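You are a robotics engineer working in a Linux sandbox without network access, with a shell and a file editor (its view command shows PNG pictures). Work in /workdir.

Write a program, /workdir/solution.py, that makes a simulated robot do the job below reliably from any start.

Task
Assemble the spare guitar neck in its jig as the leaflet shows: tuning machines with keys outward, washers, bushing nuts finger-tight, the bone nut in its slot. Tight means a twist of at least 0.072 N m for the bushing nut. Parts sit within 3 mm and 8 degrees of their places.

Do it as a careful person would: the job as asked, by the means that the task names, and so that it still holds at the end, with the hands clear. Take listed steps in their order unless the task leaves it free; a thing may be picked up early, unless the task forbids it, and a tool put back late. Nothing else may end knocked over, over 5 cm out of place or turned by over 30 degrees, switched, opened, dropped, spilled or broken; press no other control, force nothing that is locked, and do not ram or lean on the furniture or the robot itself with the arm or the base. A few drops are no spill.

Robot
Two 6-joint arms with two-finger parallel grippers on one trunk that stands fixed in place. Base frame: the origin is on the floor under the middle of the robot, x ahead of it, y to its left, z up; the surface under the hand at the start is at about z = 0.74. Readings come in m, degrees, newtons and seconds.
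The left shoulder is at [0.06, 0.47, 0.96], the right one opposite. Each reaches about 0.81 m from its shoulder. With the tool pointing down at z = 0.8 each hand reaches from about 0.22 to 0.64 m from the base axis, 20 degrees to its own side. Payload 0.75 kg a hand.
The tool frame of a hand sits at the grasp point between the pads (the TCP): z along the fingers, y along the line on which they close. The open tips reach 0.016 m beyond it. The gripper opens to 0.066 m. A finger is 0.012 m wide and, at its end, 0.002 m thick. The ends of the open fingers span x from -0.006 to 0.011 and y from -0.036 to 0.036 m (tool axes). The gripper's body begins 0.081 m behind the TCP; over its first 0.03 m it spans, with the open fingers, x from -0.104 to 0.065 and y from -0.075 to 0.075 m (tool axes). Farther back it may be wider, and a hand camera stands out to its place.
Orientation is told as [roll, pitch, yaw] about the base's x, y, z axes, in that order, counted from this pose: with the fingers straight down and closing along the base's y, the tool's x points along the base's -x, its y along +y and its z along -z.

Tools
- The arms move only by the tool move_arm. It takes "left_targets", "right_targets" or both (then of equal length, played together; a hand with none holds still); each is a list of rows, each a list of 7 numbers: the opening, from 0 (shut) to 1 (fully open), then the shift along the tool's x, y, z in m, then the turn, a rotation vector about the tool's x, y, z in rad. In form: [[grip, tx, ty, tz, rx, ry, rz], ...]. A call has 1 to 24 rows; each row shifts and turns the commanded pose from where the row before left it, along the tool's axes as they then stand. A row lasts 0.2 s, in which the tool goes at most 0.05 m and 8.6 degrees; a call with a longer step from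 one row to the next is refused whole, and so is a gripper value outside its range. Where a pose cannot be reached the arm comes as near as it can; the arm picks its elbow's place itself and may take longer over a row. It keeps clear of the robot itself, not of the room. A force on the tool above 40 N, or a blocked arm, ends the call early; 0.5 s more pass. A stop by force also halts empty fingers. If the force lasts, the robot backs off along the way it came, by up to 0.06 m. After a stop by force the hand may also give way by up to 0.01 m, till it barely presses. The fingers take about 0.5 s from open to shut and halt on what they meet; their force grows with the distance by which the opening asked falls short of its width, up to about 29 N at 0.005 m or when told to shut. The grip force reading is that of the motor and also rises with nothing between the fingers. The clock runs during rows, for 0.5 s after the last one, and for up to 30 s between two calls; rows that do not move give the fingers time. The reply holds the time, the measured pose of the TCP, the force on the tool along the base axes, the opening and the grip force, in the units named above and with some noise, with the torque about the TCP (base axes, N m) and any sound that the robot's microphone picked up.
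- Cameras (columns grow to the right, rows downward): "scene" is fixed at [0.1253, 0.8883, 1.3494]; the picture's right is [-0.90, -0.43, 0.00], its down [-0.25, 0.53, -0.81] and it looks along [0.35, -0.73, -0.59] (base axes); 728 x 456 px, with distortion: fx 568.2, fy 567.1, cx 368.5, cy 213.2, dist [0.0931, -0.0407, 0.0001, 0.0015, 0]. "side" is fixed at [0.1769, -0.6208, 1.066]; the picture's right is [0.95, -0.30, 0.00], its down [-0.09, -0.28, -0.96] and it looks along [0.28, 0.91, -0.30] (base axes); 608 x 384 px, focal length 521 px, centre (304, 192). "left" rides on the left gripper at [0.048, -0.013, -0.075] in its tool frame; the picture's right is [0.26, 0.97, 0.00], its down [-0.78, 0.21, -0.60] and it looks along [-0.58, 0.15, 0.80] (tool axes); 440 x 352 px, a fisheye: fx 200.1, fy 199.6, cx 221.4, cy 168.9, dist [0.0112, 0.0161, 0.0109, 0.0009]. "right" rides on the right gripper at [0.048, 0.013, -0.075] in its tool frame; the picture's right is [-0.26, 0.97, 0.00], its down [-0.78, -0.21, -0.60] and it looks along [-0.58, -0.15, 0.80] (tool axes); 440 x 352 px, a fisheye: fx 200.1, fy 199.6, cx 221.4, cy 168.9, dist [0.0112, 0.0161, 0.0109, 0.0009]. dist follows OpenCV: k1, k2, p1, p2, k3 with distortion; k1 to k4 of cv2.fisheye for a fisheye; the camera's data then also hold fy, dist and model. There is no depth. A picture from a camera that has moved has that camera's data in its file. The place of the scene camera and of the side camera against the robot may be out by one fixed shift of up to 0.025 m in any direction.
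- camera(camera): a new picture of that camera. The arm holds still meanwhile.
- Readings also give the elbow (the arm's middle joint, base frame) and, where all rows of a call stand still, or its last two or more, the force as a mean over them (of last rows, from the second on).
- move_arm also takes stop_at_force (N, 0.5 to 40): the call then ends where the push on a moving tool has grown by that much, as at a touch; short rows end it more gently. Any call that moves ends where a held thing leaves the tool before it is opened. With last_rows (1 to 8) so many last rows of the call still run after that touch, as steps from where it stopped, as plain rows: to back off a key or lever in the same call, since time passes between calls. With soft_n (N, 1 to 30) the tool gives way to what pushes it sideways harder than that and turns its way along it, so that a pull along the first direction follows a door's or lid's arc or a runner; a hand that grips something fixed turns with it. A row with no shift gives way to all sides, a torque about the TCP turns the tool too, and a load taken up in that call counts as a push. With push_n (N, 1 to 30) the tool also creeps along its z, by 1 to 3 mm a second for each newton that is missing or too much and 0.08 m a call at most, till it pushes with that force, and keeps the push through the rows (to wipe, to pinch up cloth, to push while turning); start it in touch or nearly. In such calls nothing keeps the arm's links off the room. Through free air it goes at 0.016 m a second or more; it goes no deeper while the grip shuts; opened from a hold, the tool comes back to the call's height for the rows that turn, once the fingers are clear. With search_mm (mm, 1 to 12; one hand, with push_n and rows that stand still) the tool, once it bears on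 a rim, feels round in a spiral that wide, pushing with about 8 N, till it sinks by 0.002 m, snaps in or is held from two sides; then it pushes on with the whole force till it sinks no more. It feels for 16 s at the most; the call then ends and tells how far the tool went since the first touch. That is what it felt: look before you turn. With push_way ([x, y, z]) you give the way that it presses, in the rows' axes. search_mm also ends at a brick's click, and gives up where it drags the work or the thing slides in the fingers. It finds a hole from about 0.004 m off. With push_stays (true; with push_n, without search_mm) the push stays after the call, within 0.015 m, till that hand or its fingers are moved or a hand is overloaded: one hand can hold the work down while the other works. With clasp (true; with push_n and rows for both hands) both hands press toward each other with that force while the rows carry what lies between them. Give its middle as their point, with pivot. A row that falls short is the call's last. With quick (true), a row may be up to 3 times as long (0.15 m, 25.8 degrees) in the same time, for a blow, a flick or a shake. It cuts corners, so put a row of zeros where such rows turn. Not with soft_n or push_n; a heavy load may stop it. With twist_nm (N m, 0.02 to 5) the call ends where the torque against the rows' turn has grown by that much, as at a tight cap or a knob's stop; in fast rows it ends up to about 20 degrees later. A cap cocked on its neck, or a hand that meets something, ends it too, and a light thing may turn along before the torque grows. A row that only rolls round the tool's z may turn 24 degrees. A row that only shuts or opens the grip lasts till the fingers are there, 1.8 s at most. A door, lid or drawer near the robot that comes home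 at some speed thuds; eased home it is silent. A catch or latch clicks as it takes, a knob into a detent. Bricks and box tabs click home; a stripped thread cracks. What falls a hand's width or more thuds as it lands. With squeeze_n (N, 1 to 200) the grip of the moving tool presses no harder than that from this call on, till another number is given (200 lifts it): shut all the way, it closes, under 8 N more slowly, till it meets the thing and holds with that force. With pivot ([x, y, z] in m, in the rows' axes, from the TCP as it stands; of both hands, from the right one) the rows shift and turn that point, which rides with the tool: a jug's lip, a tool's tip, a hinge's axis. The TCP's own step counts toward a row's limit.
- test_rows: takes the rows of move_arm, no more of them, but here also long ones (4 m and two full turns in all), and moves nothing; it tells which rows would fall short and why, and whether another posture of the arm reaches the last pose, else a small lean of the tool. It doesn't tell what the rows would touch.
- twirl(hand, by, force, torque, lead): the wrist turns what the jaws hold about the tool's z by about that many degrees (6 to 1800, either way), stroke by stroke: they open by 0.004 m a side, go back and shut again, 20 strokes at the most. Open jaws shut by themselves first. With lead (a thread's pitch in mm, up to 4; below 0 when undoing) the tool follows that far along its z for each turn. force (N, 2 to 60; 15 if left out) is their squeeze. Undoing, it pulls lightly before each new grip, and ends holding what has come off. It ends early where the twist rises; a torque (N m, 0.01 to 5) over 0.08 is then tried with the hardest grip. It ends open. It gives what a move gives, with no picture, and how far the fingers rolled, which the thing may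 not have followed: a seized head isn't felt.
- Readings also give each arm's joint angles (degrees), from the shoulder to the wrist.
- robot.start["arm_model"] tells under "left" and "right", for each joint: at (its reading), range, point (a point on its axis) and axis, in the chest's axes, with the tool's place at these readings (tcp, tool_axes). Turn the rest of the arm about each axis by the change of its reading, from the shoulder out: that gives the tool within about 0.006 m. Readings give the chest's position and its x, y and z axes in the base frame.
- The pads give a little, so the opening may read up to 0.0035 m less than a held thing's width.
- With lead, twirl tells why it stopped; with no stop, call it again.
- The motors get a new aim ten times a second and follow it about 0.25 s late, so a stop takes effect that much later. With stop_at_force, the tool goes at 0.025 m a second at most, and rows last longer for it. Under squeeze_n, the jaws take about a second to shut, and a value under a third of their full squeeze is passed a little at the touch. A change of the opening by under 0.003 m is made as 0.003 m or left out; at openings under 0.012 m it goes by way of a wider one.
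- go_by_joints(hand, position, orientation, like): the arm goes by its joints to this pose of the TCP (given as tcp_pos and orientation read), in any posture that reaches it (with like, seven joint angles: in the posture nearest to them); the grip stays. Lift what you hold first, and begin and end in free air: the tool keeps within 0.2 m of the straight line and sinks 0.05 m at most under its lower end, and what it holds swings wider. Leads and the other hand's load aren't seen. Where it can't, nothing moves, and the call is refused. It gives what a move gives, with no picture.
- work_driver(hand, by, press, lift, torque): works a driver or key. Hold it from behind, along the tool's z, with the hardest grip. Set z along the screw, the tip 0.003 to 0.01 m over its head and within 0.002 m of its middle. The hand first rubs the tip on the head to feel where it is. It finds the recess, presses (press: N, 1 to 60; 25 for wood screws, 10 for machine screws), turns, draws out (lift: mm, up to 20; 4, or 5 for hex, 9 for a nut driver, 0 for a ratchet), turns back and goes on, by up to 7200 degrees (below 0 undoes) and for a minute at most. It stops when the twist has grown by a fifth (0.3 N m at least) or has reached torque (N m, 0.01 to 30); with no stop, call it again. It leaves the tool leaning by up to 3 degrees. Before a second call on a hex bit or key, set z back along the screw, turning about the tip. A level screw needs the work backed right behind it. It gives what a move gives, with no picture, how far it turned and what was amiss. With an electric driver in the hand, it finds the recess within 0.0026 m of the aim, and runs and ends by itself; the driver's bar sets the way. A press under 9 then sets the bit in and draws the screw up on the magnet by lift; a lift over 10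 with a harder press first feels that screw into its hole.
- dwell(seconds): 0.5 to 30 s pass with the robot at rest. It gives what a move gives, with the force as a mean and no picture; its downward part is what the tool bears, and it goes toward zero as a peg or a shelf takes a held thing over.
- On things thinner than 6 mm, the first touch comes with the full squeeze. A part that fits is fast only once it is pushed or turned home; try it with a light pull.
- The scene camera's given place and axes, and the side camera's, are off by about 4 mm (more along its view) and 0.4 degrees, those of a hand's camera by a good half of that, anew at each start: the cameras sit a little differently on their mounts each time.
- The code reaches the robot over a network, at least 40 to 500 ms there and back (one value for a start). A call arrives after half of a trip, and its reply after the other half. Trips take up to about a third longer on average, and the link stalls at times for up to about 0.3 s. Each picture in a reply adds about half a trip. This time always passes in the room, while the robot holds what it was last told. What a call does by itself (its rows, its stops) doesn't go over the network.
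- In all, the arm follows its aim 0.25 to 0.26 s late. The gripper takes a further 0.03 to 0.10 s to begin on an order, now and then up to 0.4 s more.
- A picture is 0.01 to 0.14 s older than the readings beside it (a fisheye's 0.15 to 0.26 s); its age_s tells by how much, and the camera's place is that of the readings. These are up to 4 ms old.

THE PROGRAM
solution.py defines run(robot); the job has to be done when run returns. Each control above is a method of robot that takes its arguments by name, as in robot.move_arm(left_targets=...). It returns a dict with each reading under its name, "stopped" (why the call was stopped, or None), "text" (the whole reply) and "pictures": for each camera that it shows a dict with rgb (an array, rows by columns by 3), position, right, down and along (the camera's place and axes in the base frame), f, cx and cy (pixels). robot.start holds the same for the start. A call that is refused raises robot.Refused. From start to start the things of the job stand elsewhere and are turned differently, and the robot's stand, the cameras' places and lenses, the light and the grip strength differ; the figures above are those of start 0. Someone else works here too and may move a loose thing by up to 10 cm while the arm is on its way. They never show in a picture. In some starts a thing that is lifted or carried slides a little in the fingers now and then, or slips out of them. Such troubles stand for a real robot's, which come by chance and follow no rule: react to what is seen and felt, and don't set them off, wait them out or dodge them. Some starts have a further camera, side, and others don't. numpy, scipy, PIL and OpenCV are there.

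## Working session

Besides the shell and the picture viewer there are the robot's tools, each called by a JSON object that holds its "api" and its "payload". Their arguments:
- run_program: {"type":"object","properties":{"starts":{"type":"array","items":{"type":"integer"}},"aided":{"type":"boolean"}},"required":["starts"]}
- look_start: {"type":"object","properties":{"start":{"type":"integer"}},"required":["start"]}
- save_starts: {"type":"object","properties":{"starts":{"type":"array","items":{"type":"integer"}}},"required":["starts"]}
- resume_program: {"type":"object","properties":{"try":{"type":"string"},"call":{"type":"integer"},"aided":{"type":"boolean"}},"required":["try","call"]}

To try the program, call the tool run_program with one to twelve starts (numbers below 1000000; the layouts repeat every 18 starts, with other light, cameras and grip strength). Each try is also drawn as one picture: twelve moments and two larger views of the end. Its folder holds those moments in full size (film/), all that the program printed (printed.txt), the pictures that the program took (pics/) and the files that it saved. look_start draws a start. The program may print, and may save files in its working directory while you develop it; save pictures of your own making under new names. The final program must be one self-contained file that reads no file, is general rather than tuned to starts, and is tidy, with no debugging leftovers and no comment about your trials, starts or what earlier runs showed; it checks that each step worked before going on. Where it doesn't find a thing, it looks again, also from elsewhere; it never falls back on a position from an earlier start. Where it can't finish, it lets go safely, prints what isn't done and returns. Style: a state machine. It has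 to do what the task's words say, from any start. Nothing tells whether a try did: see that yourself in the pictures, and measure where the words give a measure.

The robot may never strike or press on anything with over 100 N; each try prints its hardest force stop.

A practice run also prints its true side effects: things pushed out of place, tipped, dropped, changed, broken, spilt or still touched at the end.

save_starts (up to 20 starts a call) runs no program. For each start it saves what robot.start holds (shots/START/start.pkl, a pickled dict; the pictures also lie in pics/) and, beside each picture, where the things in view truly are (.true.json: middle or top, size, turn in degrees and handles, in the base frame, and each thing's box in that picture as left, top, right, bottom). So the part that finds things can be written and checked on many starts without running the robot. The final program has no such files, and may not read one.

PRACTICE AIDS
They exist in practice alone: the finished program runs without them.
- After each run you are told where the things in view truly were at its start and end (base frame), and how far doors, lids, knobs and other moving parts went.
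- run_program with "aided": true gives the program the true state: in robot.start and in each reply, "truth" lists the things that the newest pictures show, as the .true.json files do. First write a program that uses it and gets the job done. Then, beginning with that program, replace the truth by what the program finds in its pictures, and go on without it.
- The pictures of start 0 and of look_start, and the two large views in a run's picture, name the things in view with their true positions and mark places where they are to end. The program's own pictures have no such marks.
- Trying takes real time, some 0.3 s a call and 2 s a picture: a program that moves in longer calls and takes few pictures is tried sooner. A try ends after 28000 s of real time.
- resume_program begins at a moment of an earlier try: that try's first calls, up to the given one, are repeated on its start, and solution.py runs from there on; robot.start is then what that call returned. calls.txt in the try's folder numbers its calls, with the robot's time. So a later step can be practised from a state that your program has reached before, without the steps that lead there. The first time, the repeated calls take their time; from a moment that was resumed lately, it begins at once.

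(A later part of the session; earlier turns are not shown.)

```bash
cd /workdir; cat src/f_shop.py
```

```text
# ---------------------------------------------------------------- the bench: what stands where, and what can be done

TABLE = (-400, 400, -400, 800)
BACK_LEAN, TIPPING, BERTH = -36, 84, 12.0


class Bench:
    """Both arms and everything on the table."""

    def __init__(self, robot):
        self.jig, self.board, self.neck, self.rest = self.bodies = [make_jig(), make_board(), make_neck(), make_rest()]
        self.robot, self.calibration = robot, Calibration(robot.start, self.bodies)
        self.arms = [Arm(robot, side, self.calibration) for side in SIDES]
        self.left, self.right = self.arms
        self.located, self.parts, self.neck_seated = [], [], False
        self.table, self.oriented, self.lost, self.phantoms = None, [], [], []
        self.random, self.whim = np.random.default_rng(0), 0.0

    def look(self, arm):
        """A picture from an arm's camera, which also tells where that arm truly is."""
        picture = arm.picture()
        picture.fits = self.calibration.absorb_edges(picture, self.located)
        return picture

    def take(self, arm):
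        """Send the other arm out of this one's way."""
        for other in self.arms:
            home = self.calibration.base @ shift(300, -380 * SIDES[other.side], 930) @ pointing(20 * SIDES[other.side], 0)
            if other is not arm and norm(other.pose[:3, 3] - home[:3, 3]) > 40:
                other.travel(home)
        return arm

    def supports(self):
        """What a small part may lie on."""
        return [self.jig, self.board, self.rest] + [self.neck] * self.neck_seated

    def nearer_arm(self, point):
        return min(self.arms, key=lambda arm: norm(point - self.calibration.shoulder(arm.side)))

    def known(self, kind):
        return [part for part in self.parts if isinstance(part, kind)]

    def missing(self, kind):
        return kind.COUNT - len(self.known(kind))

    def loose(self, kind):
        return [part for part in self.known(kind) if part.post is None]

    def open_posts(self, kind):
        return [post for post in POSTS if all(part.post != post for part in self.known(kind))]

    def lose(self, part, in_vain=False):
        """Give up what was known of a part, but for the place near which it is to be sought.

        A place where a hand went in vain is less believed from now on.
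        """
        self.parts.remove(part)
        self.lost.append(part)
        self.phantoms += [part] * in_vain

    def mistrust(self, part):
        return sum(other.NAME == part.NAME and norm(other.centre[:2] - part.centre[:2]) < 8 for other in self.phantoms)

    def on_headstock(self, post, height=0.0, yaw=0.0):
        return upright(*carry(self.neck.pose, (*post, HEAD_THICKNESS + height)), yaw)

    def room(self, arm, pose, opening, spared, heights=(3, 12, 30)):
        """Clearance of a hand that comes down to a pose, from everything but the spared things."""
        points, needed = hand_points(arm.side, opening)
        points = np.concatenate([carry(pose, points) + height * Z for height in heights])
        needed, low = np.tile(needed, len(heights)), points[:, 2] < 75
        if not low.any():
            return 10.0
        obstacles = [thing for thing in self.bodies + self.parts if thing not in spared]
        return min(clearance(points[low], needed[low], obstacles), (points[:, 2] - needed).min())

    def relief(self, spared, cell=3.0):
        """A function that tells the height of what stands near points; a part that is not found may stand anywhere."""
        def cells(points):
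            return np.clip((points[:, :2] - TABLE[::2]) / cell, 0, np.subtract(heights.shape[::-1], 1)).astype(np.int32)

        unknown = Machine if self.missing(Machine) else Nut
        heights = np.full(table_grid(TABLE, cell).shape[1::-1], unknown.HEIGHT, np.float32)
        solids = [carry(thing.pose, np.r_[prism.lower, prism.upper])
                  for thing in self.bodies + self.parts if thing is not spared for prism in thing.solids]
        for corners in sorted(solids, key=lambda corners: corners[:, 2].max()):
            cv2.fillConvexPoly(heights, cv2.convexHull(cells(corners)), float(max(corners[:, 2].max(), unknown.HEIGHT)))
        heights = cv2.dilate(heights, np.ones((9, 9)))
        return lambda points: heights.T[tuple(cells(points).T)]

    def widest(self, arm, part, pose):
        """The opening for fingers that come or go beside a part: a wide one is less apt to brush it."""
        openings = part.OPENING + np.array([8.0, 4.0]) * (not part.PRESS)
        return next((opening for opening in openings if self.room(arm, pose, opening, [part]) > 2), part.OPENING)

    def merit(self, arm, part, grasp, poses):
        """How well an arm can hold a part by a grasp in all these poses; below zero where it can't.

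        After a trouble the bench's whim blurs the merits, so that the same way is not tried over and over.
        """
        if not all(arm.reaches(pose @ grasp) for pose in poses):
            return -10.0
        room = min(self.room(arm, pose @ grasp, part.OPENING, [part]) for pose in poses)
        slack = LONGEST_REACH - max(arm.stretch(pose @ grasp) for pose in poses)
        roll = abs(self.calibration.joints(arm.side, poses[0] @ grasp, exact=False)[5])
        ease = min(slack, 10) / 10 + 1.5 * abs((poses[0] @ grasp)[2, 2]) ** 4 - 0.1 * roll
        return room if room < 0 else (min(room, 3.0) + ease) * (1 - self.whim * self.random.random())

    def best_turn(self, arm, part, grasp, pose):
        """Of the poses that are alike for a part, the best for a grasp, with its merit."""
        poses = [pose @ turn(Z, angle) for angle in part.turns(pose)]
        return max(((self.merit(arm, part, grasp, [pose]), pose) for pose in poses), key=lambda entry: entry[0])

    def ways(self, part, rate, grasps=None):
        """Arms and grasps for a part, the best first, each with the merit that rate gives it."""
        ways = [(rate(arm, grasp), arm, grasp)
                for arm in self.arms for grasp in (part.grasps(part.pose) if grasps is None else grasps)]
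        return sorted((way for way in ways if way[0] > 0), key=lambda way: -way[0])

    def best_way(self, part, ways, pose):
        """Of these ways, the best that also works where the part has this pose."""
        best = (0.0, None, None)
        for merit, arm, grasp in ways:
            if merit > best[0]:
                best = max(best, (min(merit, self.best_turn(arm, part, grasp, pose)[0]), arm, grasp), key=lambda way: way[0])
        return best

    def foreseen(self):
        """The bench as it will be with the machines and the neck in the jig, but without the loose parts."""
        later, neck = copy.copy(self), copy.copy(self.neck)
        neck.pose = NECK_SEATED
        later.bodies = [neck if body is self.neck else body for body in self.bodies]
        later.parts = [Machine(pocket_pose(post)) for post in POSTS]
        return later

    def inside_table(self, points):
        """How far these points lie from the table's edge."""
        return (self.table.levels[2:] - points @ self.table.normals[2:].T).min(-1)

    def free_room(self, part, pose):
        """Clearance of a part in a pose from everything else and from the table's edge."""
        corners, others = carry(pose, part.corners), [thing for thing in self.bodies + self.parts if thing is not part]
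        return min(clearance(corners, 2.0, others), self.inside_table(corners).min() / 8)

    def spare_places(self, near):
        """Places on the bare table between the robot and the jig, the nearest to a point first."""
        places = table_grid((-294, -50, -220, 560), 12.0)[:, ::2].reshape(-1, 3)
        places = places[(surface(places, self.bodies) == 0) & (self.inside_table(places) > 15)]
        return places[np.argsort(norm(places[:, :2] - near[:2]))]

    def stopover(self, part, rate):
        """How to take a part and where to put it down, so that it can be taken on well: merit, arm, grasp, pose."""
        first_ways, last_ways = self.takings(part), self.ways(part, rate, part.grasps(np.eye(4)))
        between = np.mean([self.calibration.shoulder(side) for side in SIDES], 0) + 330 * X
        best = (0.0, None, None, None)
        for count, place in enumerate(self.spare_places(between) if first_ways and last_ways else []):
            for yaw in range(0, 360 // len(part.TURNS), 15):
                pose = upright(*place, yaw)
                room = self.free_room(part, pose)
                if room > best[0]:
                    onward = self.best_way(part, last_ways, pose)[0]
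                    if onward > best[0]:
                        merit, arm, grasp = self.best_way(part, first_ways, pose)
                        best = max(best, (min(merit, onward, room), arm, grasp, pose), key=lambda way: way[0])
            if best[0] > 0 and best[0] > min(3.5, first_ways[0][0], last_ways[0][0]) - count / 40:
                break
        merit, arm, grasp, pose = best
        return merit, arm, grasp, self.best_turn(arm, part, grasp, pose)[1] if merit else None

    def resting_poses(self, arm, part, grasp, lean):
        """Roomy poses on the table in which an arm can set a part down with its tool at a lean, the nearest first."""
        later = self.foreseen()
        for place in self.spare_places(part.centre):
            roomy = min(clearance(place + np.c_[circle(14), np.full(12, height)], 0, later.bodies + later.parts)
                        for height in (2, 25)) > 9 and self.inside_table(place) > 35
            for yaw in sorted(range(-180, 180, 15), key=abs) * bool(roomy):
                tool = pointing(arm.bearing(place) + yaw, lean)
                pose = tool @ inverse(grasp)
                lowest = np.r_[carry(pose, part.corners), carry(tool, TIP_CORNERS)][:, 2].min()
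                pose = shift(*(place - carry(pose, part.CENTRE))[:2], -lowest) @ pose
                if (arm.reaches(shift(z=SAFE_HEIGHT) @ pose @ grasp) and self.free_room(part, pose) > 4.5
                        and all(gap(type(part)(pose), seat) > BERTH + 6 for seat in later.parts)
                        and self.merit(arm, part, grasp, [pose]) > 3.5 * (1 - self.whim)):
                    yield pose

    def pinches(self, part, pose, leans, sides=(0,)):
        """Ways to pinch a part that lies astray, with the tool facing where the part's axis points, or aside from that."""
        inverted = tilt_of(pose) > 160
        yaws = heading(pose) + np.array(part.TURNS) if inverted else [np.degrees(np.arctan2(pose[1, 2], pose[0, 2]))]
        ways = []
        for yaw, lean in itertools.product(np.add.outer(yaws, sides).ravel(), leans):
            point = carry(pose, part.HANDLE) + 2.5 * pointing(yaw, lean)[:3, 2]
            point[2] = max(point[2], surface(point, self.supports()) + 0.4 + tip_rise(lean))
            grasp = inverse(pose) @ grip_at(point, yaw, lean)
            ways += [(self.merit(arm, part, grasp, [pose, shift(z=40) @ pose]), arm, grasp) for arm in self.arms]
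        return sorted((way for way in ways if way[0] > 0), key=lambda way: -way[0])

    def takings(self, part, makeshifts=True):
        """All ways to take a part as it lies, the best first."""
        if astray(part.pose):
            return self.pinches(part, part.pose, range(-32, 45, 4), (0, 180))
        ways = self.ways(part, lambda arm, grasp: self.best_turn(arm, part, grasp, part.pose)[0])
        if makeshifts and max((way[0] for way in ways), default=0) < 4:
            ways += self.ways(part, lambda arm, grasp: 0.8 * self.best_turn(arm, part, grasp, part.pose)[0], part.MAKESHIFTS)
        return sorted(ways, key=lambda way: -way[0])

    def rearrangement(self, part):
        """A move that leaves a part lying better, if there is one: arm, grasp and the pose in which to set it down.

        One that lies astray is taken with the hand leaning back and set down with it leaning forward, which tips it
        by nearly a quarter turn. Otherwise, or where the hand can't lean back, it is taken as it lies to a roomy place.
        """
        tippings = self.pinches(part, part.pose, [BACK_LEAN]) if astray(part.pose) else []
        for ways, angle in ((tippings, TIPPING), (self.takings(part), 0)):
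            for _, arm, grasp in ways[:4]:
                for pose in self.resting_poses(arm, part, grasp, lean_of(part.pose @ grasp) + angle):
                    then = part.settled(pose)
                    if not astray(then) or all(self.pinches(part, nudge(then, [0, 0, 0, 0, 0, yaw]), [BACK_LEAN])
                                               for yaw in (-0.15, 0.15)):
                        return arm, grasp, pose
        return None

    def in_the_way(self):
        """Loose parts that crowd an empty pocket, and those that can hardly be taken once the machines and the neck are in."""
        later, seats = self.foreseen(), [Machine(pocket_pose(post)) for post in self.open_posts(Machine)[:1]]
        for part in self.parts:
            if part.post is None and any(gap(part, seat) < BERTH for seat in seats):
                yield part
        for part in self.loose(Nut) + self.loose(Washer):
            then = max((way[0] for way in later.takings(part, False)), default=0)
            if then < 3 and max((way[0] for way in self.takings(part)), default=0) > then + 0.5:
                yield part

    def choose(self, parts, posts, rate):
        """The next move for parts of one kind: part, post, arm, grasp and, if it has to go in two stages, a stopover.

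        The parts are shared out among the posts so that as many as possible go straight there.
        """
        rates = [remembered(functools.partial(rate, post)) for post in posts]
        plans = []
        for part in parts:
            taking = remembered(lambda arm, grasp: self.best_turn(arm, part, grasp, part.pose)[0])
            plans.append([(self.ways(part, lambda arm, grasp: giving(arm, grasp) > 0 and min(
                giving(arm, grasp), taking(arm, grasp))) + [(0.0, None, None)])[0] for giving in rates])
        merits = np.array([[plan[0] for plan in row] for row in plans])
        pairs = sorted(zip(*linear_sum_assignment(-np.sqrt(merits))), key=lambda pair: pair[1])
        for row, column in pairs:
            if merits[row, column] > 2.5:
                return parts[row], posts[column], *plans[row][column][1:], None
        row, column = np.unravel_index(merits.argmax(), merits.shape)
        best = (merits[row, column], parts[row], posts[column], *plans[row][column][1:], None)
        for row in sorted(range(len(parts)), key=lambda row: -parts[row].pose[1, 3]):
            column = dict(pairs).get(row, 0)
            merit, *move = self.stopover(parts[row], rates[column])
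            best = max(best, (0.7 * merit, parts[row], posts[column], *move), key=lambda plan: plan[0])
            if best[0] > 2:
                break
        if best[0] > 0:
            return best[1:]
        raise Trouble(f'no {parts[0].NAME} can be reached')


def gap(first, second):
    """About how far two things lie apart, up to 30 mm."""
    return 20 + min(clearance(carry(one.pose, one.corners), 20, [other]) for one, other in ((first, second), (second, first)))


def remembered(rate):
    """The same rating of an arm and a grasp, worked out only once for each."""
    known = {}

    def recall(arm, grasp):
        key = arm.side, grasp.tobytes()
        if key not in known:
            known[key] = rate(arm, grasp)
        return known[key]

    return recall
```

```bash
cd /workdir; cat src/g_skills.py src/h_neck.py
```

```text
# ---------------------------------------------------------------- handling parts

def sight(pictures, part, spread):
    """Correct a part's pose from pictures of it; tells whether they show it there."""
    pose, part.score = fit_outline(pictures, part.OUTLINE, part.pose, spread, part.level_axes())
    debug('sight', part.NAME, (step_between(part.pose, pose) * [1, 1, 1, 57, 57, 57]).round(1), round(part.score, 2))
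    if part.score > 0.7 * part.SURE:
        part.pose = pose
    return part.score > 0.7 * part.SURE


def inspect(bench, arm, part):
    """Look at a part from close by, as it may have been moved or misjudged. Tells whether it lies about as expected."""
    pictures, expected = [bench.look(arm)], part.pose
    seen = sight(pictures, part, 2 * part.doubt())
    if not seen or isinstance(part, Nut):
        places = table_grid((-6, 6.1, -6, 6.1), 1.0).reshape(-1, 3) + part.centre
        places[:, 2] = surface(places, bench.supports())
        rivals = [rival for rival in recognise(bench, pictures, type(part), places, True) if rival.score > 0.9 * part.SURE]
        debug('rivals', [(round(100 * rival.score), round(tilt_of(rival.pose))) for rival in rivals])
        best = max(rivals, key=lambda rival: rival.score, default=None)
        if best is not None and best.score > part.score + 0.2:
            part.pose = best.pose
        elif not seen:
            bench.lose(part, True)
            raise Trouble(f'a {part.NAME} is not where it was')
    step = step_between(expected, part.pose)
    return norm(step[:3]) < 4 and np.degrees(norm(step[3:])) < 14


def centred(held):
    """A part's pose in the hand once the pads have drawn it to their middle and squared its faces along y."""
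    facing = np.sign(held[1, 1]) * (abs(held[1, 1]) > 0.93)
    return nudge(held, np.r_[0, -held[1, 3], 0, np.cross(facing * held[:3, 1], Y)])


def in_hand(bench, arm):
    """Look how a part lies in the hand, where it may have slid or swivelled between the pads; tells whether it's seen.

    One picture can't tell a slide along the line of sight, so none is sought.
    """
    picture, part, held = bench.look(arm), arm.load, arm.held
    if not arm.holds():
        raise Trouble(f'the fingers have lost a {part.NAME}')
    pinch = carry(held, carry(inverse(held), TIP - 2 * Z) * Z)
    ray = pinch - bench.calibration.mount(arm.side)[:3, 3]
    axes = inverse(held) @ shift(*pinch) @ turn(Y, np.degrees(np.arctan2(ray[0], ray[2])))
    pose, score = fit_outline([picture], part.OUTLINE, arm.load_pose, (1, 0.15, 0, 0, 0, 0), axes)
    swivelled, its_score = fit_outline([picture], part.OUTLINE, arm.load_pose, (1.5, 0.15, 0, 0, part.SWIVEL, 0), axes, count=800)
    angle = np.degrees(norm(step_between(pose, swivelled)[3:]))
    if angle > 4 and its_score > score + 0.12 + angle / 150:
        pose, score = swivelled, its_score
    debug('in hand', (step_between(np.eye(4), inverse(arm.load_pose) @ pose) * [1, 1, 1, 57, 57, 57]).round(1), round(score * 100), round(its_score * 100))
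    if score > 0.2:
        part.pose, arm.held = pose, inverse(arm.pose) @ pose
    return score > 0.2


def check_hand(bench, arm):
    if not in_hand(bench, arm):
        raise Trouble(f'a {arm.load.NAME} does not lie well in the hand')


def pick(bench, arm, part, grasp):
    """Take a part and lift it. Tells whether it did; it doesn't if the part proves to lie otherwise."""
    least, most = part.grip(grasp)
    if not astray(part.pose):
        part.pose = bench.best_turn(arm, part, grasp, part.pose)[1]
    opening = bench.widest(arm, part, part.pose @ grasp)
    bench.take(arm).travel(shift(z=40) @ part.pose @ grasp, opening)
    if not inspect(bench, arm, part):
        return False
    arm.slide(arm.standoff(part.pose @ grasp))
    if not sight([bench.look(arm)], part, part.doubt()):
        return False
    miss = arm.land(part.pose @ grasp, part.AIM, press=part.PRESS)
    debug('landed', miss)
    if norm(miss[:2]) > 3 or miss[2] > 2.5:
        bench.lose(part, True)
        raise Trouble(f'the fingers do not get down round a {part.NAME}')
    if part.PRESS:
        arm.stay()
    arm.set_opening(0)
    debug('picked', (inverse(arm.pose) @ part.pose)[:3, 3] - inverse(grasp)[:3, 3], arm.opening)
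    if not least < arm.opening < most:
        arm.set_opening(opening)
        bench.lose(part, True)
        raise Trouble(f'the fingers have missed a {part.NAME}')
    arm.load, arm.held, arm.width = part, centred(inverse(arm.pose) @ part.pose), arm.opening
    arm.slide(shift(z=15) @ arm.pose)
    in_hand(bench, arm)
    return True


def convey(bench, arm, goal, pace=16.0):
    """Carry a part gently to a pose, no higher than what stands in the way asks, so that a fall does little harm."""
    relief, poses = bench.relief(arm.load), arm.sweep(arm.pose, goal, pace)
    heights = np.array([pose[2, 3] + (relief(arm.bulk(pose)) + 9 - arm.bulk(pose)[:, 2]).max() for pose in poses])
    heights[[0, -1]] = np.maximum(heights[[0, -1]], [arm.pose[2, 3], goal[2, 3]])
    apart = np.abs(np.subtract.outer(range(len(poses)), range(len(poses))))
    arm.pass_through(poses, (heights - 0.6 * pace * np.maximum(apart - 1, 0)).max(1), goal, None, pace)


def release(bench, arm):
    """Let go without a jerk and draw the hand up."""
    part, arm.load = arm.load, None
    arm.set_opening(bench.widest(arm, part, arm.pose))
    arm.slide(shift(z=30) @ arm.pose)


def put_down(bench, arm, pose):
    """Set the part that an arm holds down on the bare table."""
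    part = arm.load
    convey(bench, arm, arm.standoff(pose @ inverse(arm.held)))
    planned = pose @ inverse(arm.held)
    in_hand(bench, arm)
    tool = max((pose @ inverse(arm.held), planned), key=arm.reaches)
    lowest = np.r_[carry(tool @ arm.held, part.corners), carry(tool, TIP_CORNERS)][:, 2].min()
    miss = arm.land(shift(z=-lowest) @ tool, 2.0, press=2.0)
    debug('put down', arm.load_pose[:3, 3], round(tilt_of(arm.load_pose)), miss)
    part.pose = part.settled(arm.load_pose)
    release(bench, arm)


def set_aside(bench, arm):
    """Empty a hand after a trouble: put down the part that it holds, or take note that it's gone."""
    part = arm.load
    if part.post is not None:
        return release(bench, arm)
    if not arm.holds():
        part.pose = arm.load_pose
        bench.lose(part)
        return release(bench, arm)
    grasp = inverse(arm.held)
    for lean in sorted(range(-32, 45, 4), key=lambda lean: abs(lean - lean_of(part.settled(arm.load_pose) @ grasp))):
        for pose in bench.resting_poses(arm, part, grasp, lean):
            return put_down(bench, arm, pose)
    raise Trouble(f'there is no room to put down a {part.NAME}')


def rearrange(bench, parts):
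    """Move the first of these parts that can be moved to where it lies better; tells whether there was one."""
    for part in parts:
        move = bench.rearrangement(part) if part.moves < 6 else None
        if move is not None:
            arm, grasp, pose = move
            debug('fetch', 'aside', part.NAME, part.pose[:3, 3], round(tilt_of(part.pose)), arm.side, round(lean_of(part.pose @ grasp)), pose[:2, 3].round(), round(lean_of(pose @ grasp)))
            part.moves += 1
            if pick(bench, arm, part, grasp):
                put_down(bench, arm, pose)
            return True
    return False


def fetch(bench, kind, posts, rate):
    """Get a part of this kind into a hand that can take it to one of the posts; returns the arm and the post."""
    for _ in range(10):
        if not bench.loose(kind):
            raise Missing(f'no loose {kind.NAME} is in sight')
        ready = [part for part in bench.loose(kind) if not astray(part.pose)]
        if not ready:
            if rearrange(bench, bench.loose(kind)):
                continue
            break
        part, post, arm, grasp, stopover = bench.choose(ready, posts, rate)
        debug('fetch', kind.NAME, part.pose[:3, 3], round(tilt_of(part.pose)), post, arm.side, round(lean_of(part.pose @ grasp)), None if stopover is None else stopover[:2, 3].round())
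        if pick(bench, arm, part, grasp):
            if stopover is None:
                return arm, post
            put_down(bench, arm, stopover)
    raise Trouble(f'no {kind.NAME} can be brought to its place')


# ---------------------------------------------------------------- tuning machines

def cornered(arm, seat, tilt, inset, height):
    """A machine tipped onto the corner away from its key and toward the arm, so far in from the pocket's corner."""
    side = np.sign((arm.calibration.shoulder(arm.side) - seat[:3, 3]) @ seat[:3, 1])
    corner = np.array([-9.6, 9.6 * side, 0])
    return (seat @ shift(*corner) @ shift(inset, -side * inset, height) @ turn(Y, -tilt) @ turn(X, -side * tilt)
            @ shift(*-corner))


def seat_machine(bench, arm, seat):
    """Dip one corner into the pocket, slide it against both walls and stand the machine up there."""
    def tool(*stage):
        return cornered(arm, seat, *stage) @ inverse(arm.held)

    convey(bench, arm, shift(z=16) @ seat @ inverse(arm.held))
    for inset in (3, 5, 4, 6):
        check_hand(bench, arm)
        if bench.room(arm, tool(0, 0, 0), round(arm.opening), [arm.load]) < -2:
            raise Trouble('a tuning machine has swivelled in the hand')
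        arm.approach(tool(7, inset, 0))
        arm.glide(tool(7, inset, 0), free=False)
        arm.work([tool(7, -3.5, -1), tool(4, -3.5, -2), tool(0, -3.5, -5), tool(0, 0, -6)], pace=3)
        off = inverse(seat) @ arm.load_pose
        debug('seat', off[:3, 3], round(tilt_of(off), 1), round(heading(off), 1))
        if norm(off[:2, 3]) < 3.2 and off[2, 3] < 1.5:
            arm.stay()
            arm.load.pose = seat
            return release(bench, arm)
        arm.work([shift(z=8) @ arm.pose])
        arm.slide(shift(z=16) @ seat @ inverse(arm.held))
    raise Trouble('a tuning machine does not go into its pocket')


def stands_in_pocket(pictures, machine):
    """Look whether a machine stands flat in its pocket; if it doesn't, it keeps the pose in which it is seen."""
    seat = machine.pose = pocket_pose(machine.post)
    seen = sight(pictures, machine, (0.8, 0.8, 0.8, 3, 3, 2))
    off = inverse(seat) @ machine.pose
    debug('machine', machine.post, off[:3, 3], round(tilt_of(off), 1), round(heading(off), 1))
    machine.done = seen and off[2, 3] < 1.6 and norm(carry(off, (0, 0, 35))[:2]) < 3.2
    machine.pose = seat if machine.done else machine.pose
    return machine.done


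def check_machines(bench):
    """Look from several sides whether the machines in the jig stand flat; any other counts as loose again."""
    pictures = look_over(bench, [np.array([x, y, 20.0]) for x in (-25, 25) for y in (-25, 25)], distance=170)
    amiss = [machine for machine in bench.known(Machine) if machine.post and not stands_in_pocket(pictures, machine)]
    for machine in amiss:
        machine.post = None
        if machine.score < 0.7 * machine.SURE:
            bench.lose(machine)
    if amiss:
        raise Trouble('a tuning machine does not stand flat in its pocket')


def fit_machine(bench, post):
    seat, model = pocket_pose(post), Machine(np.eye(4))
    arm, _ = fetch(bench, Machine, [post],
                   lambda _, arm, grasp: bench.merit(arm, model, grasp, [seat, cornered(arm, seat, 7, 2.5, 2)]))
    machine = arm.load
    seat_machine(bench, arm, seat)
    machine.post = post
    if not stands_in_pocket([bench.look(arm)], machine):
        check_machines(bench)


# ---------------------------------------------------------------- the neck

NECK_MASS, NECK_BALANCE, HEEL = 0.45, 262.0, np.array([0.0, 535.0, 0.0])
COLLAR_HEIGHT, CARRYING_HEIGHT = 4.2, 73.0


def sight_neck(bench, spread):
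    """Correct the neck's pose from the left hand's picture and the right one's from two sides.

    If the neck is in the left hand, that also tells how it lies there.
    """
    arm, neck = bench.left, bench.neck
    if arm.load is neck and not arm.holds():
        raise Trouble('the fingers have lost the neck')
    expected = arm.load_pose if arm.load is neck else neck.pose
    sides = [bench.right.gazing(np.array([5.0, 5.0, 50.0]), 195, yaw, 42) for yaw in (0, 75)]
    for widening in (1, 3):
        neck.pose = expected
        bench.calibration.loosen(neck, widening * np.array(spread))
        fits = [bench.look(arm).fits.get(neck, (0, 1))]
        for pose in sorted(sides, key=lambda pose: norm(pose[:3, 3] - bench.right.pose[:3, 3])):
            if norm(pose[:3, 3] - bench.right.pose[:3, 3]) > 10:
                bench.right.travel(pose, FULL_OPENING)
            fits.append(bench.look(bench.right).fits.get(neck, (0, 1)))
        debug('neck', step_between(NECK_SEATED, neck.pose)[:3], np.degrees(step_between(NECK_SEATED, neck.pose)[3:]), np.ravel(fits))
        if sum(fitting > max(15, 0.4 * due) for fitting, due in fits) > 1:
            arm.held = inverse(arm.pose) @ neck.pose
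            return
    neck.pose = expected
    if arm.load is not neck:
        bench.located.remove(neck)
    raise Trouble('the neck is not where it should be')


def neck_heights(neck):
    """How far the last pair of holes and the heel lie above their places."""
    return carry(neck.pose, [(0, 40, 0), HEEL])[:, 2] - NECK_SEATED[2, 3]


def on_posts(neck):
    return norm(neck.pose[:2, 3]) < 4 and abs(heading(neck.pose)) < 2 and neck_heights(neck)[0] < 18


def resting_pose(bench):
    return shift(z=REST_TOP) @ bench.rest.pose


def grasp_neck(bench):
    """Take the neck where it balances, with the right hand's camera over the pockets."""
    arm, neck = bench.left, bench.neck
    for spare, lean in itertools.product((6, 3, 0), range(12, 43, 2)):
        grasp = grip_at((0, NECK_BALANCE, 1 + tip_rise(lean)), -90, lean)
        if all(arm.reaches(shift(spare, -spare) @ pose @ grasp) for pose in (neck.pose, NECK_SEATED, resting_pose(bench))):
            break
    else:
        raise Trouble('the neck is out of reach')
    bench.take(arm).travel(shift(z=45) @ neck.pose @ grasp, FULL_OPENING)
    sight_neck(bench, (3, 3, 1, 0.3, 0.3, 0.5))
    arm.land(neck.pose @ grasp, 1.5)
    arm.set_opening(0)
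    if not 38 < arm.opening < 50:
        raise Trouble('the fingers have missed the neck')
    arm.load, arm.held, arm.width = neck, inverse(arm.pose) @ neck.pose, arm.opening
    arm.bear(NECK_MASS)


def move_neck(bench, pose, pace, spread):
    bench.left.slide(pose @ inverse(bench.left.held), pace=pace)
    sight_neck(bench, spread)


def neck_aim(height, pitch):
    return shift(z=height) @ NECK_SEATED @ turn(X, pitch)


def thread_neck(bench):
    """Bring the neck over the jig and lower it, headstock first, till the posts stand through their holes."""
    neck, start = bench.neck, bench.neck.pose
    for pose in (shift(z=12) @ start, shift(z=CARRYING_HEIGHT - start[2, 3]) @ start):
        move_neck(bench, pose, 12, (2, 2, 2, 1.5, 1.5, 0.5))
    for attempt in range(8):
        move_neck(bench, neck_aim(44, 1.5), 12, (2, 2, 2, 1.5, 1.5, 0.5))
        move_neck(bench, neck_aim(36, 1.5), 4, (1, 1, 1, 0.3, 0.3, 0.3))
        if norm(neck.pose[:2, 3]) < 1.6 + 0.1 * attempt:
            move_neck(bench, neck_aim(20, 1.5), 4, (1, 1, 3, 0.6, 0.3, 0.3))
            if neck_heights(neck)[0] < 28:
                move_neck(bench, neck_aim(9, 1.5), 4, (1, 1, 3, 0.6, 0.3, 0.3))
                if on_posts(neck):
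                    return
    raise Trouble('the headstock does not go over the posts')


def jiggle(arm, goal, beat):
    """Go to a pose while the first and the last joint, which leave the height alone, sweep the headstock about."""
    first, last = arm.aimed, arm.calibration.joints(arm.side, goal)
    steps = np.arange(1, 24)
    path = first + (last - first) * np.minimum(steps / 12, 1)[:, None]
    path[:-1, 0] += np.radians(0.16) * np.sin(2 * np.pi * (steps[:-1] + beat) / 17)
    path[:-1, 5] += np.radians(0.46) * np.sin(2 * np.pi * (steps[:-1] + beat) / 6)
    arm.follow(list(path), free=False)


def seat_neck(bench):
    """With the heel in the air and the headstock resting lightly, work the holes over the machines' collars."""
    arm, neck = bench.left, bench.neck
    for attempt in range(5):
        nose = neck.pose[2, 3] - NECK_SEATED[2, 3] - 6
        jiggle(arm, neck_aim(nose, np.degrees((7 - nose) / NECK_BALANCE)) @ inverse(arm.held), 23 * attempt)
        sight_neck(bench, (1, 1, 3, 1, 0.3, 0.3))
        if neck_heights(neck)[0] < COLLAR_HEIGHT - 1.5:
            return


def lay_neck(bench):
    """Let go of the neck: in the jig if the posts stand through it, else back on its rest."""
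    arm, neck = bench.left, bench.neck
    if not arm.holds():
        bench.located.remove(neck)
    elif on_posts(neck):
        arm.work([neck_aim(-2, 0.7) @ inverse(arm.held), neck_aim(-3, 0.2) @ inverse(arm.held)], pace=2)
    else:
        for pose in (arm.load_pose, resting_pose(bench)):
            arm.slide(shift(z=max(CARRYING_HEIGHT + 4 - pose[2, 3], 0)) @ pose @ inverse(arm.held), pace=12)
        arm.work([shift(z=-3) @ resting_pose(bench) @ inverse(arm.held)], pace=4)
    neck.pose, arm.load = arm.load_pose, None
    arm.bear(0.0)
    arm.work([arm.pose])
    arm.set_opening(FULL_OPENING)
    arm.slide(shift(z=45) @ arm.pose)


def fit_neck(bench):
    """Seat the neck on the machines. One that lies neither there nor on its rest is only put back on the rest."""
    neck = bench.neck
    rests = norm(step_between(neck.pose, resting_pose(bench)) * [1, 1, 1, 300, 100, 300]) < 20
    if rests:
        check_machines(bench)
    grasp_neck(bench)
    if rests:
        thread_neck(bench)
    if on_posts(neck):
        seat_neck(bench)
    lay_neck(bench)
    sight_neck(bench, (1, 1, 3, 0.6, 0.5, 0.3))
    look_over(bench, [np.array([x, y, 40.0]) for x, y in ((20, 400), (-60, 450), (30, 530), (-50, 130))], distance=170)
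    debug('neck heights', neck_heights(neck))
    if not on_posts(neck) or neck_heights(neck).max() > 2.2:
        raise Trouble('the neck is not down in the jig')
    bench.neck_seated = True
```

```bash
cd /workdir; cat src/i_fasten.py src/j_bone.py
```

```text
# ---------------------------------------------------------------- washers and bushing nuts

POST_HEIGHT = 17.5
THREAD_START, NUT_HOME = -0.8, Washer.THICKNESS - Nut.STEM
FIRST_RESISTANCE = 0.09
AIMS = [(-0.8, 0.6), (-0.8, 1.3), (-1.6, 0.8), (-0.6, 0), (0.3, 0.8), (-1.8, -0.4), (-0.6, -1), (-0.6, 2.2), (-2.6, 1.4),
        (1.2, 1.6), (0.8, -0.8), (-2.8, 0), (1.8, 0.4), (-0.8, -2)]
STROKE = np.linspace(30, -30, 9)


def leans_at_post(bench, arm, post):
    """The least and the most that a tool can lean while it puts something on a post."""
    leans = [lean for lean in range(0, 46, 2) if all(
        arm.reaches(bench.on_headstock(post, height, arm.bearing(post)) @ shift(6) @ corner_grip(0, 1, lean))
        for height in (0, POST_HEIGHT + 18))]
    return (min(leans), max(leans)) if leans else (180, 180)


def post_rating(bench, posts, most_tilt):
    """Rates a grasp of a ring by how far the ring would have to tilt, and the tool to lean, at a post."""
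    leans = {(arm, post): leans_at_post(bench, arm, post) for arm in bench.arms for post in posts}

    def rate(post, arm, grasp):
        lean = np.clip(lean_of(grasp), *leans[arm, post])
        return 6 - 6 * ((lean - lean_of(grasp)) / most_tilt) ** 2 - (lean / 20) ** 2

    return rate


def over_post(bench, arm, post):
    """Bring a held ring down till a post's top stands in it, aiming round about if it lands on that top."""
    top = bench.on_headstock(post, POST_HEIGHT, arm.bearing(post))
    least, most = leans_at_post(bench, arm, post)

    def tool(x, y, z):
        lean = np.clip(lean_of(inverse(arm.held)), least - 2 * isinstance(arm.load, Nut), most + 4)
        return top @ shift(x, y, z) @ pointing(0, lean) @ shift(*-arm.held[:3, 3])

    convey(bench, arm, arm.standoff(tool(0, 0, -6), point=arm.held[:3, 3]))
    for x, y in AIMS:
        check_hand(bench, arm)
        entered = tool(x, y, -6)
        if arm.stretch(entered) > LONGEST_REACH + 4:
            break
        arm.approach(entered, arm.held[:3, 3])
        hover = inverse(top) @ arm.load_pose
        arm.glide(entered, free=False)
        debug('over', (x, y), hover[:3, 3], (inverse(top) @ arm.load_pose)[:3, 3])
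        if (inverse(top) @ arm.load_pose)[2, 3] < -3.5:
            return
        arm.glide(arm.standoff(entered, point=arm.held[:3, 3]))
    raise Trouble(f'a {arm.load.NAME} does not go over its post')


def check_washer(bench, pictures, washer, post):
    """Look whether a washer lies round its post."""
    washer.pose = bench.on_headstock(post)
    if sight(pictures, washer, (1, 1, 0.5, 0, 0, 0)) and norm((washer.pose - bench.on_headstock(post))[:3, 3]) < 3:
        washer.post, washer.done = post, True
    return washer.done


def fit_washer(bench, posts):
    """Put a washer on one of the posts."""
    arm, post = fetch(bench, Washer, posts, post_rating(bench, posts, 32))
    washer = arm.load
    over_post(bench, arm, post)
    lowest = np.r_[carry(arm.load_pose, washer.corners), carry(arm.pose, TIP_CORNERS)][:, 2].min()
    arm.sink(shift(*bench.on_headstock(post)[:3, 3] - [*arm.load_pose[:2, 3], lowest]) @ arm.pose)
    release(bench, arm)
    if not (check_washer(bench, [bench.look(arm)], washer, post)
            or check_washer(bench, look_over(bench, [bench.on_headstock(post)[:3, 3]], distance=150), washer, post)):
        bench.lose(washer)
        raise Trouble('a washer has missed its post')


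def start_nut(bench, posts):
    """Set a nut on one of the posts and start its thread."""
    arm, post = fetch(bench, Nut, posts, post_rating(bench, posts, 1))
    over_post(bench, arm, post)
    foot = upright(*arm.load_pose[:2, 3], bench.on_headstock(post)[2, 3], heading(arm.load_pose))
    nut = arm.load
    nut.pose, nut.post = bench.on_headstock(post, THREAD_START, heading(foot)), post

    def tool(height, yaw=0.0):
        return foot @ upright(0, 0, height, yaw) @ inverse(arm.held)

    arm.sink(tool(-3))
    debug('sunk', (inverse(foot) @ arm.load_pose)[:3, 3])
    swing = [yaw for yaw in STROKE if arm.reaches(shift(z=3) @ tool(0, yaw))]
    for attempt in range(4):
        arm.work([tool(-5 - 2 * attempt, yaw) for yaw in [yaw for yaw in swing[::-1] if yaw > 0 or attempt] + swing[1:]], pace=40)
        debug('swing', len(swing), round((inverse(foot) @ arm.load_pose)[2, 3], 1))
        if (inverse(foot) @ arm.load_pose)[2, 3] < THREAD_START + 1.2:
            break
    arm.stay()
    nut.pose = bench.on_headstock(post, THREAD_START, heading(arm.load_pose))
    release(bench, arm)


def nut_height(bench, arm, nut):
    """Look how far above the headstock the end of a nut's stem stands."""
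    post = nut.post
    expected = bench.on_headstock(post, (THREAD_START + NUT_HOME) / 2, heading(nut.pose))
    nut.pose, score = fit_outline([bench.look(arm)], Nut.ON_POST, expected, (0.3, 0.3, 2, 0, 0, 20))
    height = (inverse(bench.on_headstock(post)) @ nut.pose)[2, 3]
    debug('height', height, round(wrap(heading(nut.pose) - heading(arm.pose), 60)), round(100 * score))
    return height


def twist_nut(arm, poses, flats, stepwise):
    """Grip a nut and turn it along the poses, stepwise once it resists.

    Returns the poses passed and whether the nut has forced the shut fingers apart. That takes their whole strength,
    about 0.1 N m, and so tells that it is tight.
    """
    done = 0
    if stepwise:
        arm.set_opening(0)
    else:
        try:
            arm.work(poses[1:], 0, pace=40, lead=1, twist_nm=FIRST_RESISTANCE)
            return poses, False
        except Stopped:
            done = np.argmin([abs(wrap(heading(arm.pose) - heading(pose))) for pose in poses])
    while done + 1 < len(poses):
        done += 1
        arm.work([poses[done]], pace=40)
        if flats + 0.4 < arm.opening < flats + 2:
            return poses[:done + 1], True
    return poses, False


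def tighten_nut(bench, nut):
    """Run a nut down by sixths of a turn, with the leaning hand swinging about its axis, till it is tight."""
    def stroke(arm, lean):
        return [bench.on_headstock(nut.post, Washer.THICKNESS + 1.2, arm.bearing(nut.post) + yaw) @ corner_grip(0, 1.2, lean)
                for yaw in STROKE]

    leans = {arm: arm.least_lean(lambda lean: [shift(z=14) @ pose for pose in stroke(arm, lean)]) for arm in bench.arms}
    arm = min(bench.arms, key=leans.get)
    poses = stroke(arm, leans[arm])
    bench.take(arm).travel(arm.standoff(shift(z=1.5) @ poses[0]), nut.OPENING + 4)
    heights = [nut_height(bench, arm, nut)]
    debug('tighten', nut.post, arm.side, leans[arm])
    arm.land(shift(z=1.5) @ poses[0], 2.0)
    arm.set_opening(0)
    if arm.opening < nut.GRIP[0] - 1:
        nut.post = None
        bench.lose(nut)
        raise Trouble('a bushing nut has missed its post')
    bias, widths, forced = np.zeros(3), [nut.WIDTH], 0
    for count in range(1, 73):
        passed, tight = twist_nut(arm, [shift(*-bias) @ pose for pose in poses], np.median(widths),
                                  forced or heights[-1] < NUT_HOME + 0.3 and count > 34)
        forced = forced + 1 if tight else 0
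        widths.append(arm.opening)
        arm.work(passed[::-1], nut.OPENING, pace=40, lead=1)
        miss = carry(arm.pose, TIP) - carry(poses[0], TIP)
        bias = np.clip(bias + 0.4 * miss, -3, 3)
        debug('stroke', count, widths[-1], len(passed), forced, miss)
        if count % 6 == 0 or forced == 2:
            arm.anchor(arm.command)
            heights.append(nut_height(bench, arm, nut))
            if forced == 2 or len(heights) > 3 and heights[-1] > max(heights[-4] - 0.7, NUT_HOME + 2):
                break
    arm.slide(shift(z=30) @ arm.pose)
    if forced < 2 or heights[-1] > NUT_HOME + 2:
        raise Trouble('a bushing nut does not run down its thread')
    nut.done = True


# ---------------------------------------------------------------- the bone nut

LIP = LIP_TOP - SLOT_FLOOR


def slot_pose(bench):
    return bench.neck.pose @ shift(0, np.mean(SLOT), SLOT_FLOOR)


def seat_bone(bench, arm):
    """Set the bone nut on the slot's lip, slide it against the fretboard's end and work it down there."""
    def tool(x, y, z, yaw=0.0):
        return slot_pose(bench) @ upright(x, y, z, yaw) @ inverse(arm.held)

    def offset():
        return (inverse(slot_pose(bench)) @ arm.load_pose)[:3, 3]

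    back = -3.5
    convey(bench, arm, arm.standoff(tool(0, back, LIP)))
    for attempt in range(5):
        check_hand(bench, arm)
        arm.land(tool(0, back, LIP), 1.0, press=1.5)
        debug('bone landed', offset())
        if offset()[2] > LIP + 1.4:
            back -= 1.2
        else:
            arm.work([tool(0, 4 + attempt, LIP - 2)], pace=1.5)
            debug('bone pushed', offset())
            wiggle = [tool(-1.5, 3, -3, yaw * (1 + attempt / 2)) for yaw in (0, 1.2, -1.2, 0.8, -0.8, 0)]
            arm.work(wiggle + [tool(-1.5, 0, -5)], pace=3)
            debug('bone down', offset())
            if offset()[2] < LIP - 1.5 and abs(offset()[1]) < 3.2:
                break
        arm.slide(arm.standoff(tool(0, back, LIP)))
    else:
        raise Trouble('the bone nut does not go into its slot')
    aim = np.array([-1.5, offset()[1], -1.0])
    for _ in range(8):
        if abs(offset()[0]) < 0.8:
            break
        aim[0] -= 0.7 * np.clip(offset()[0], -1.5, 1.5)
        arm.work([tool(*aim)], pace=1.0)
        debug('bone centred', offset())
    arm.stay()
    arm.load.pose = slot_pose(bench) @ shift(offset()[0])
    release(bench, arm)


def fit_bone(bench):
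    model = Bone(np.eye(4))
    arm, _ = fetch(bench, Bone, [None], lambda _, arm, grasp: bench.merit(
        arm, model, grasp, [slot_pose(bench) @ shift(0, y, z) for y, z in ((-5, LIP), (5, 0))]))
    bone = arm.load
    seat_bone(bench, arm)
    pictures = [bench.look(arm)] + look_over(bench, [slot_pose(bench)[:3, 3]], 50, 130)
    if not sight(pictures, bone, (1, 1, 1, 3, 1, 1)):
        bench.lose(bone)
        raise Trouble('the bone nut has missed its slot')
    off = inverse(slot_pose(bench)) @ bone.pose
    debug('bone', off[:3, 3], tilt_of(off), heading(off))
    if norm(off[:3, 3]) > 2.2 or tilt_of(off) > 7:
        raise Trouble('the bone nut is not down in its slot')
    bone.done = True
```

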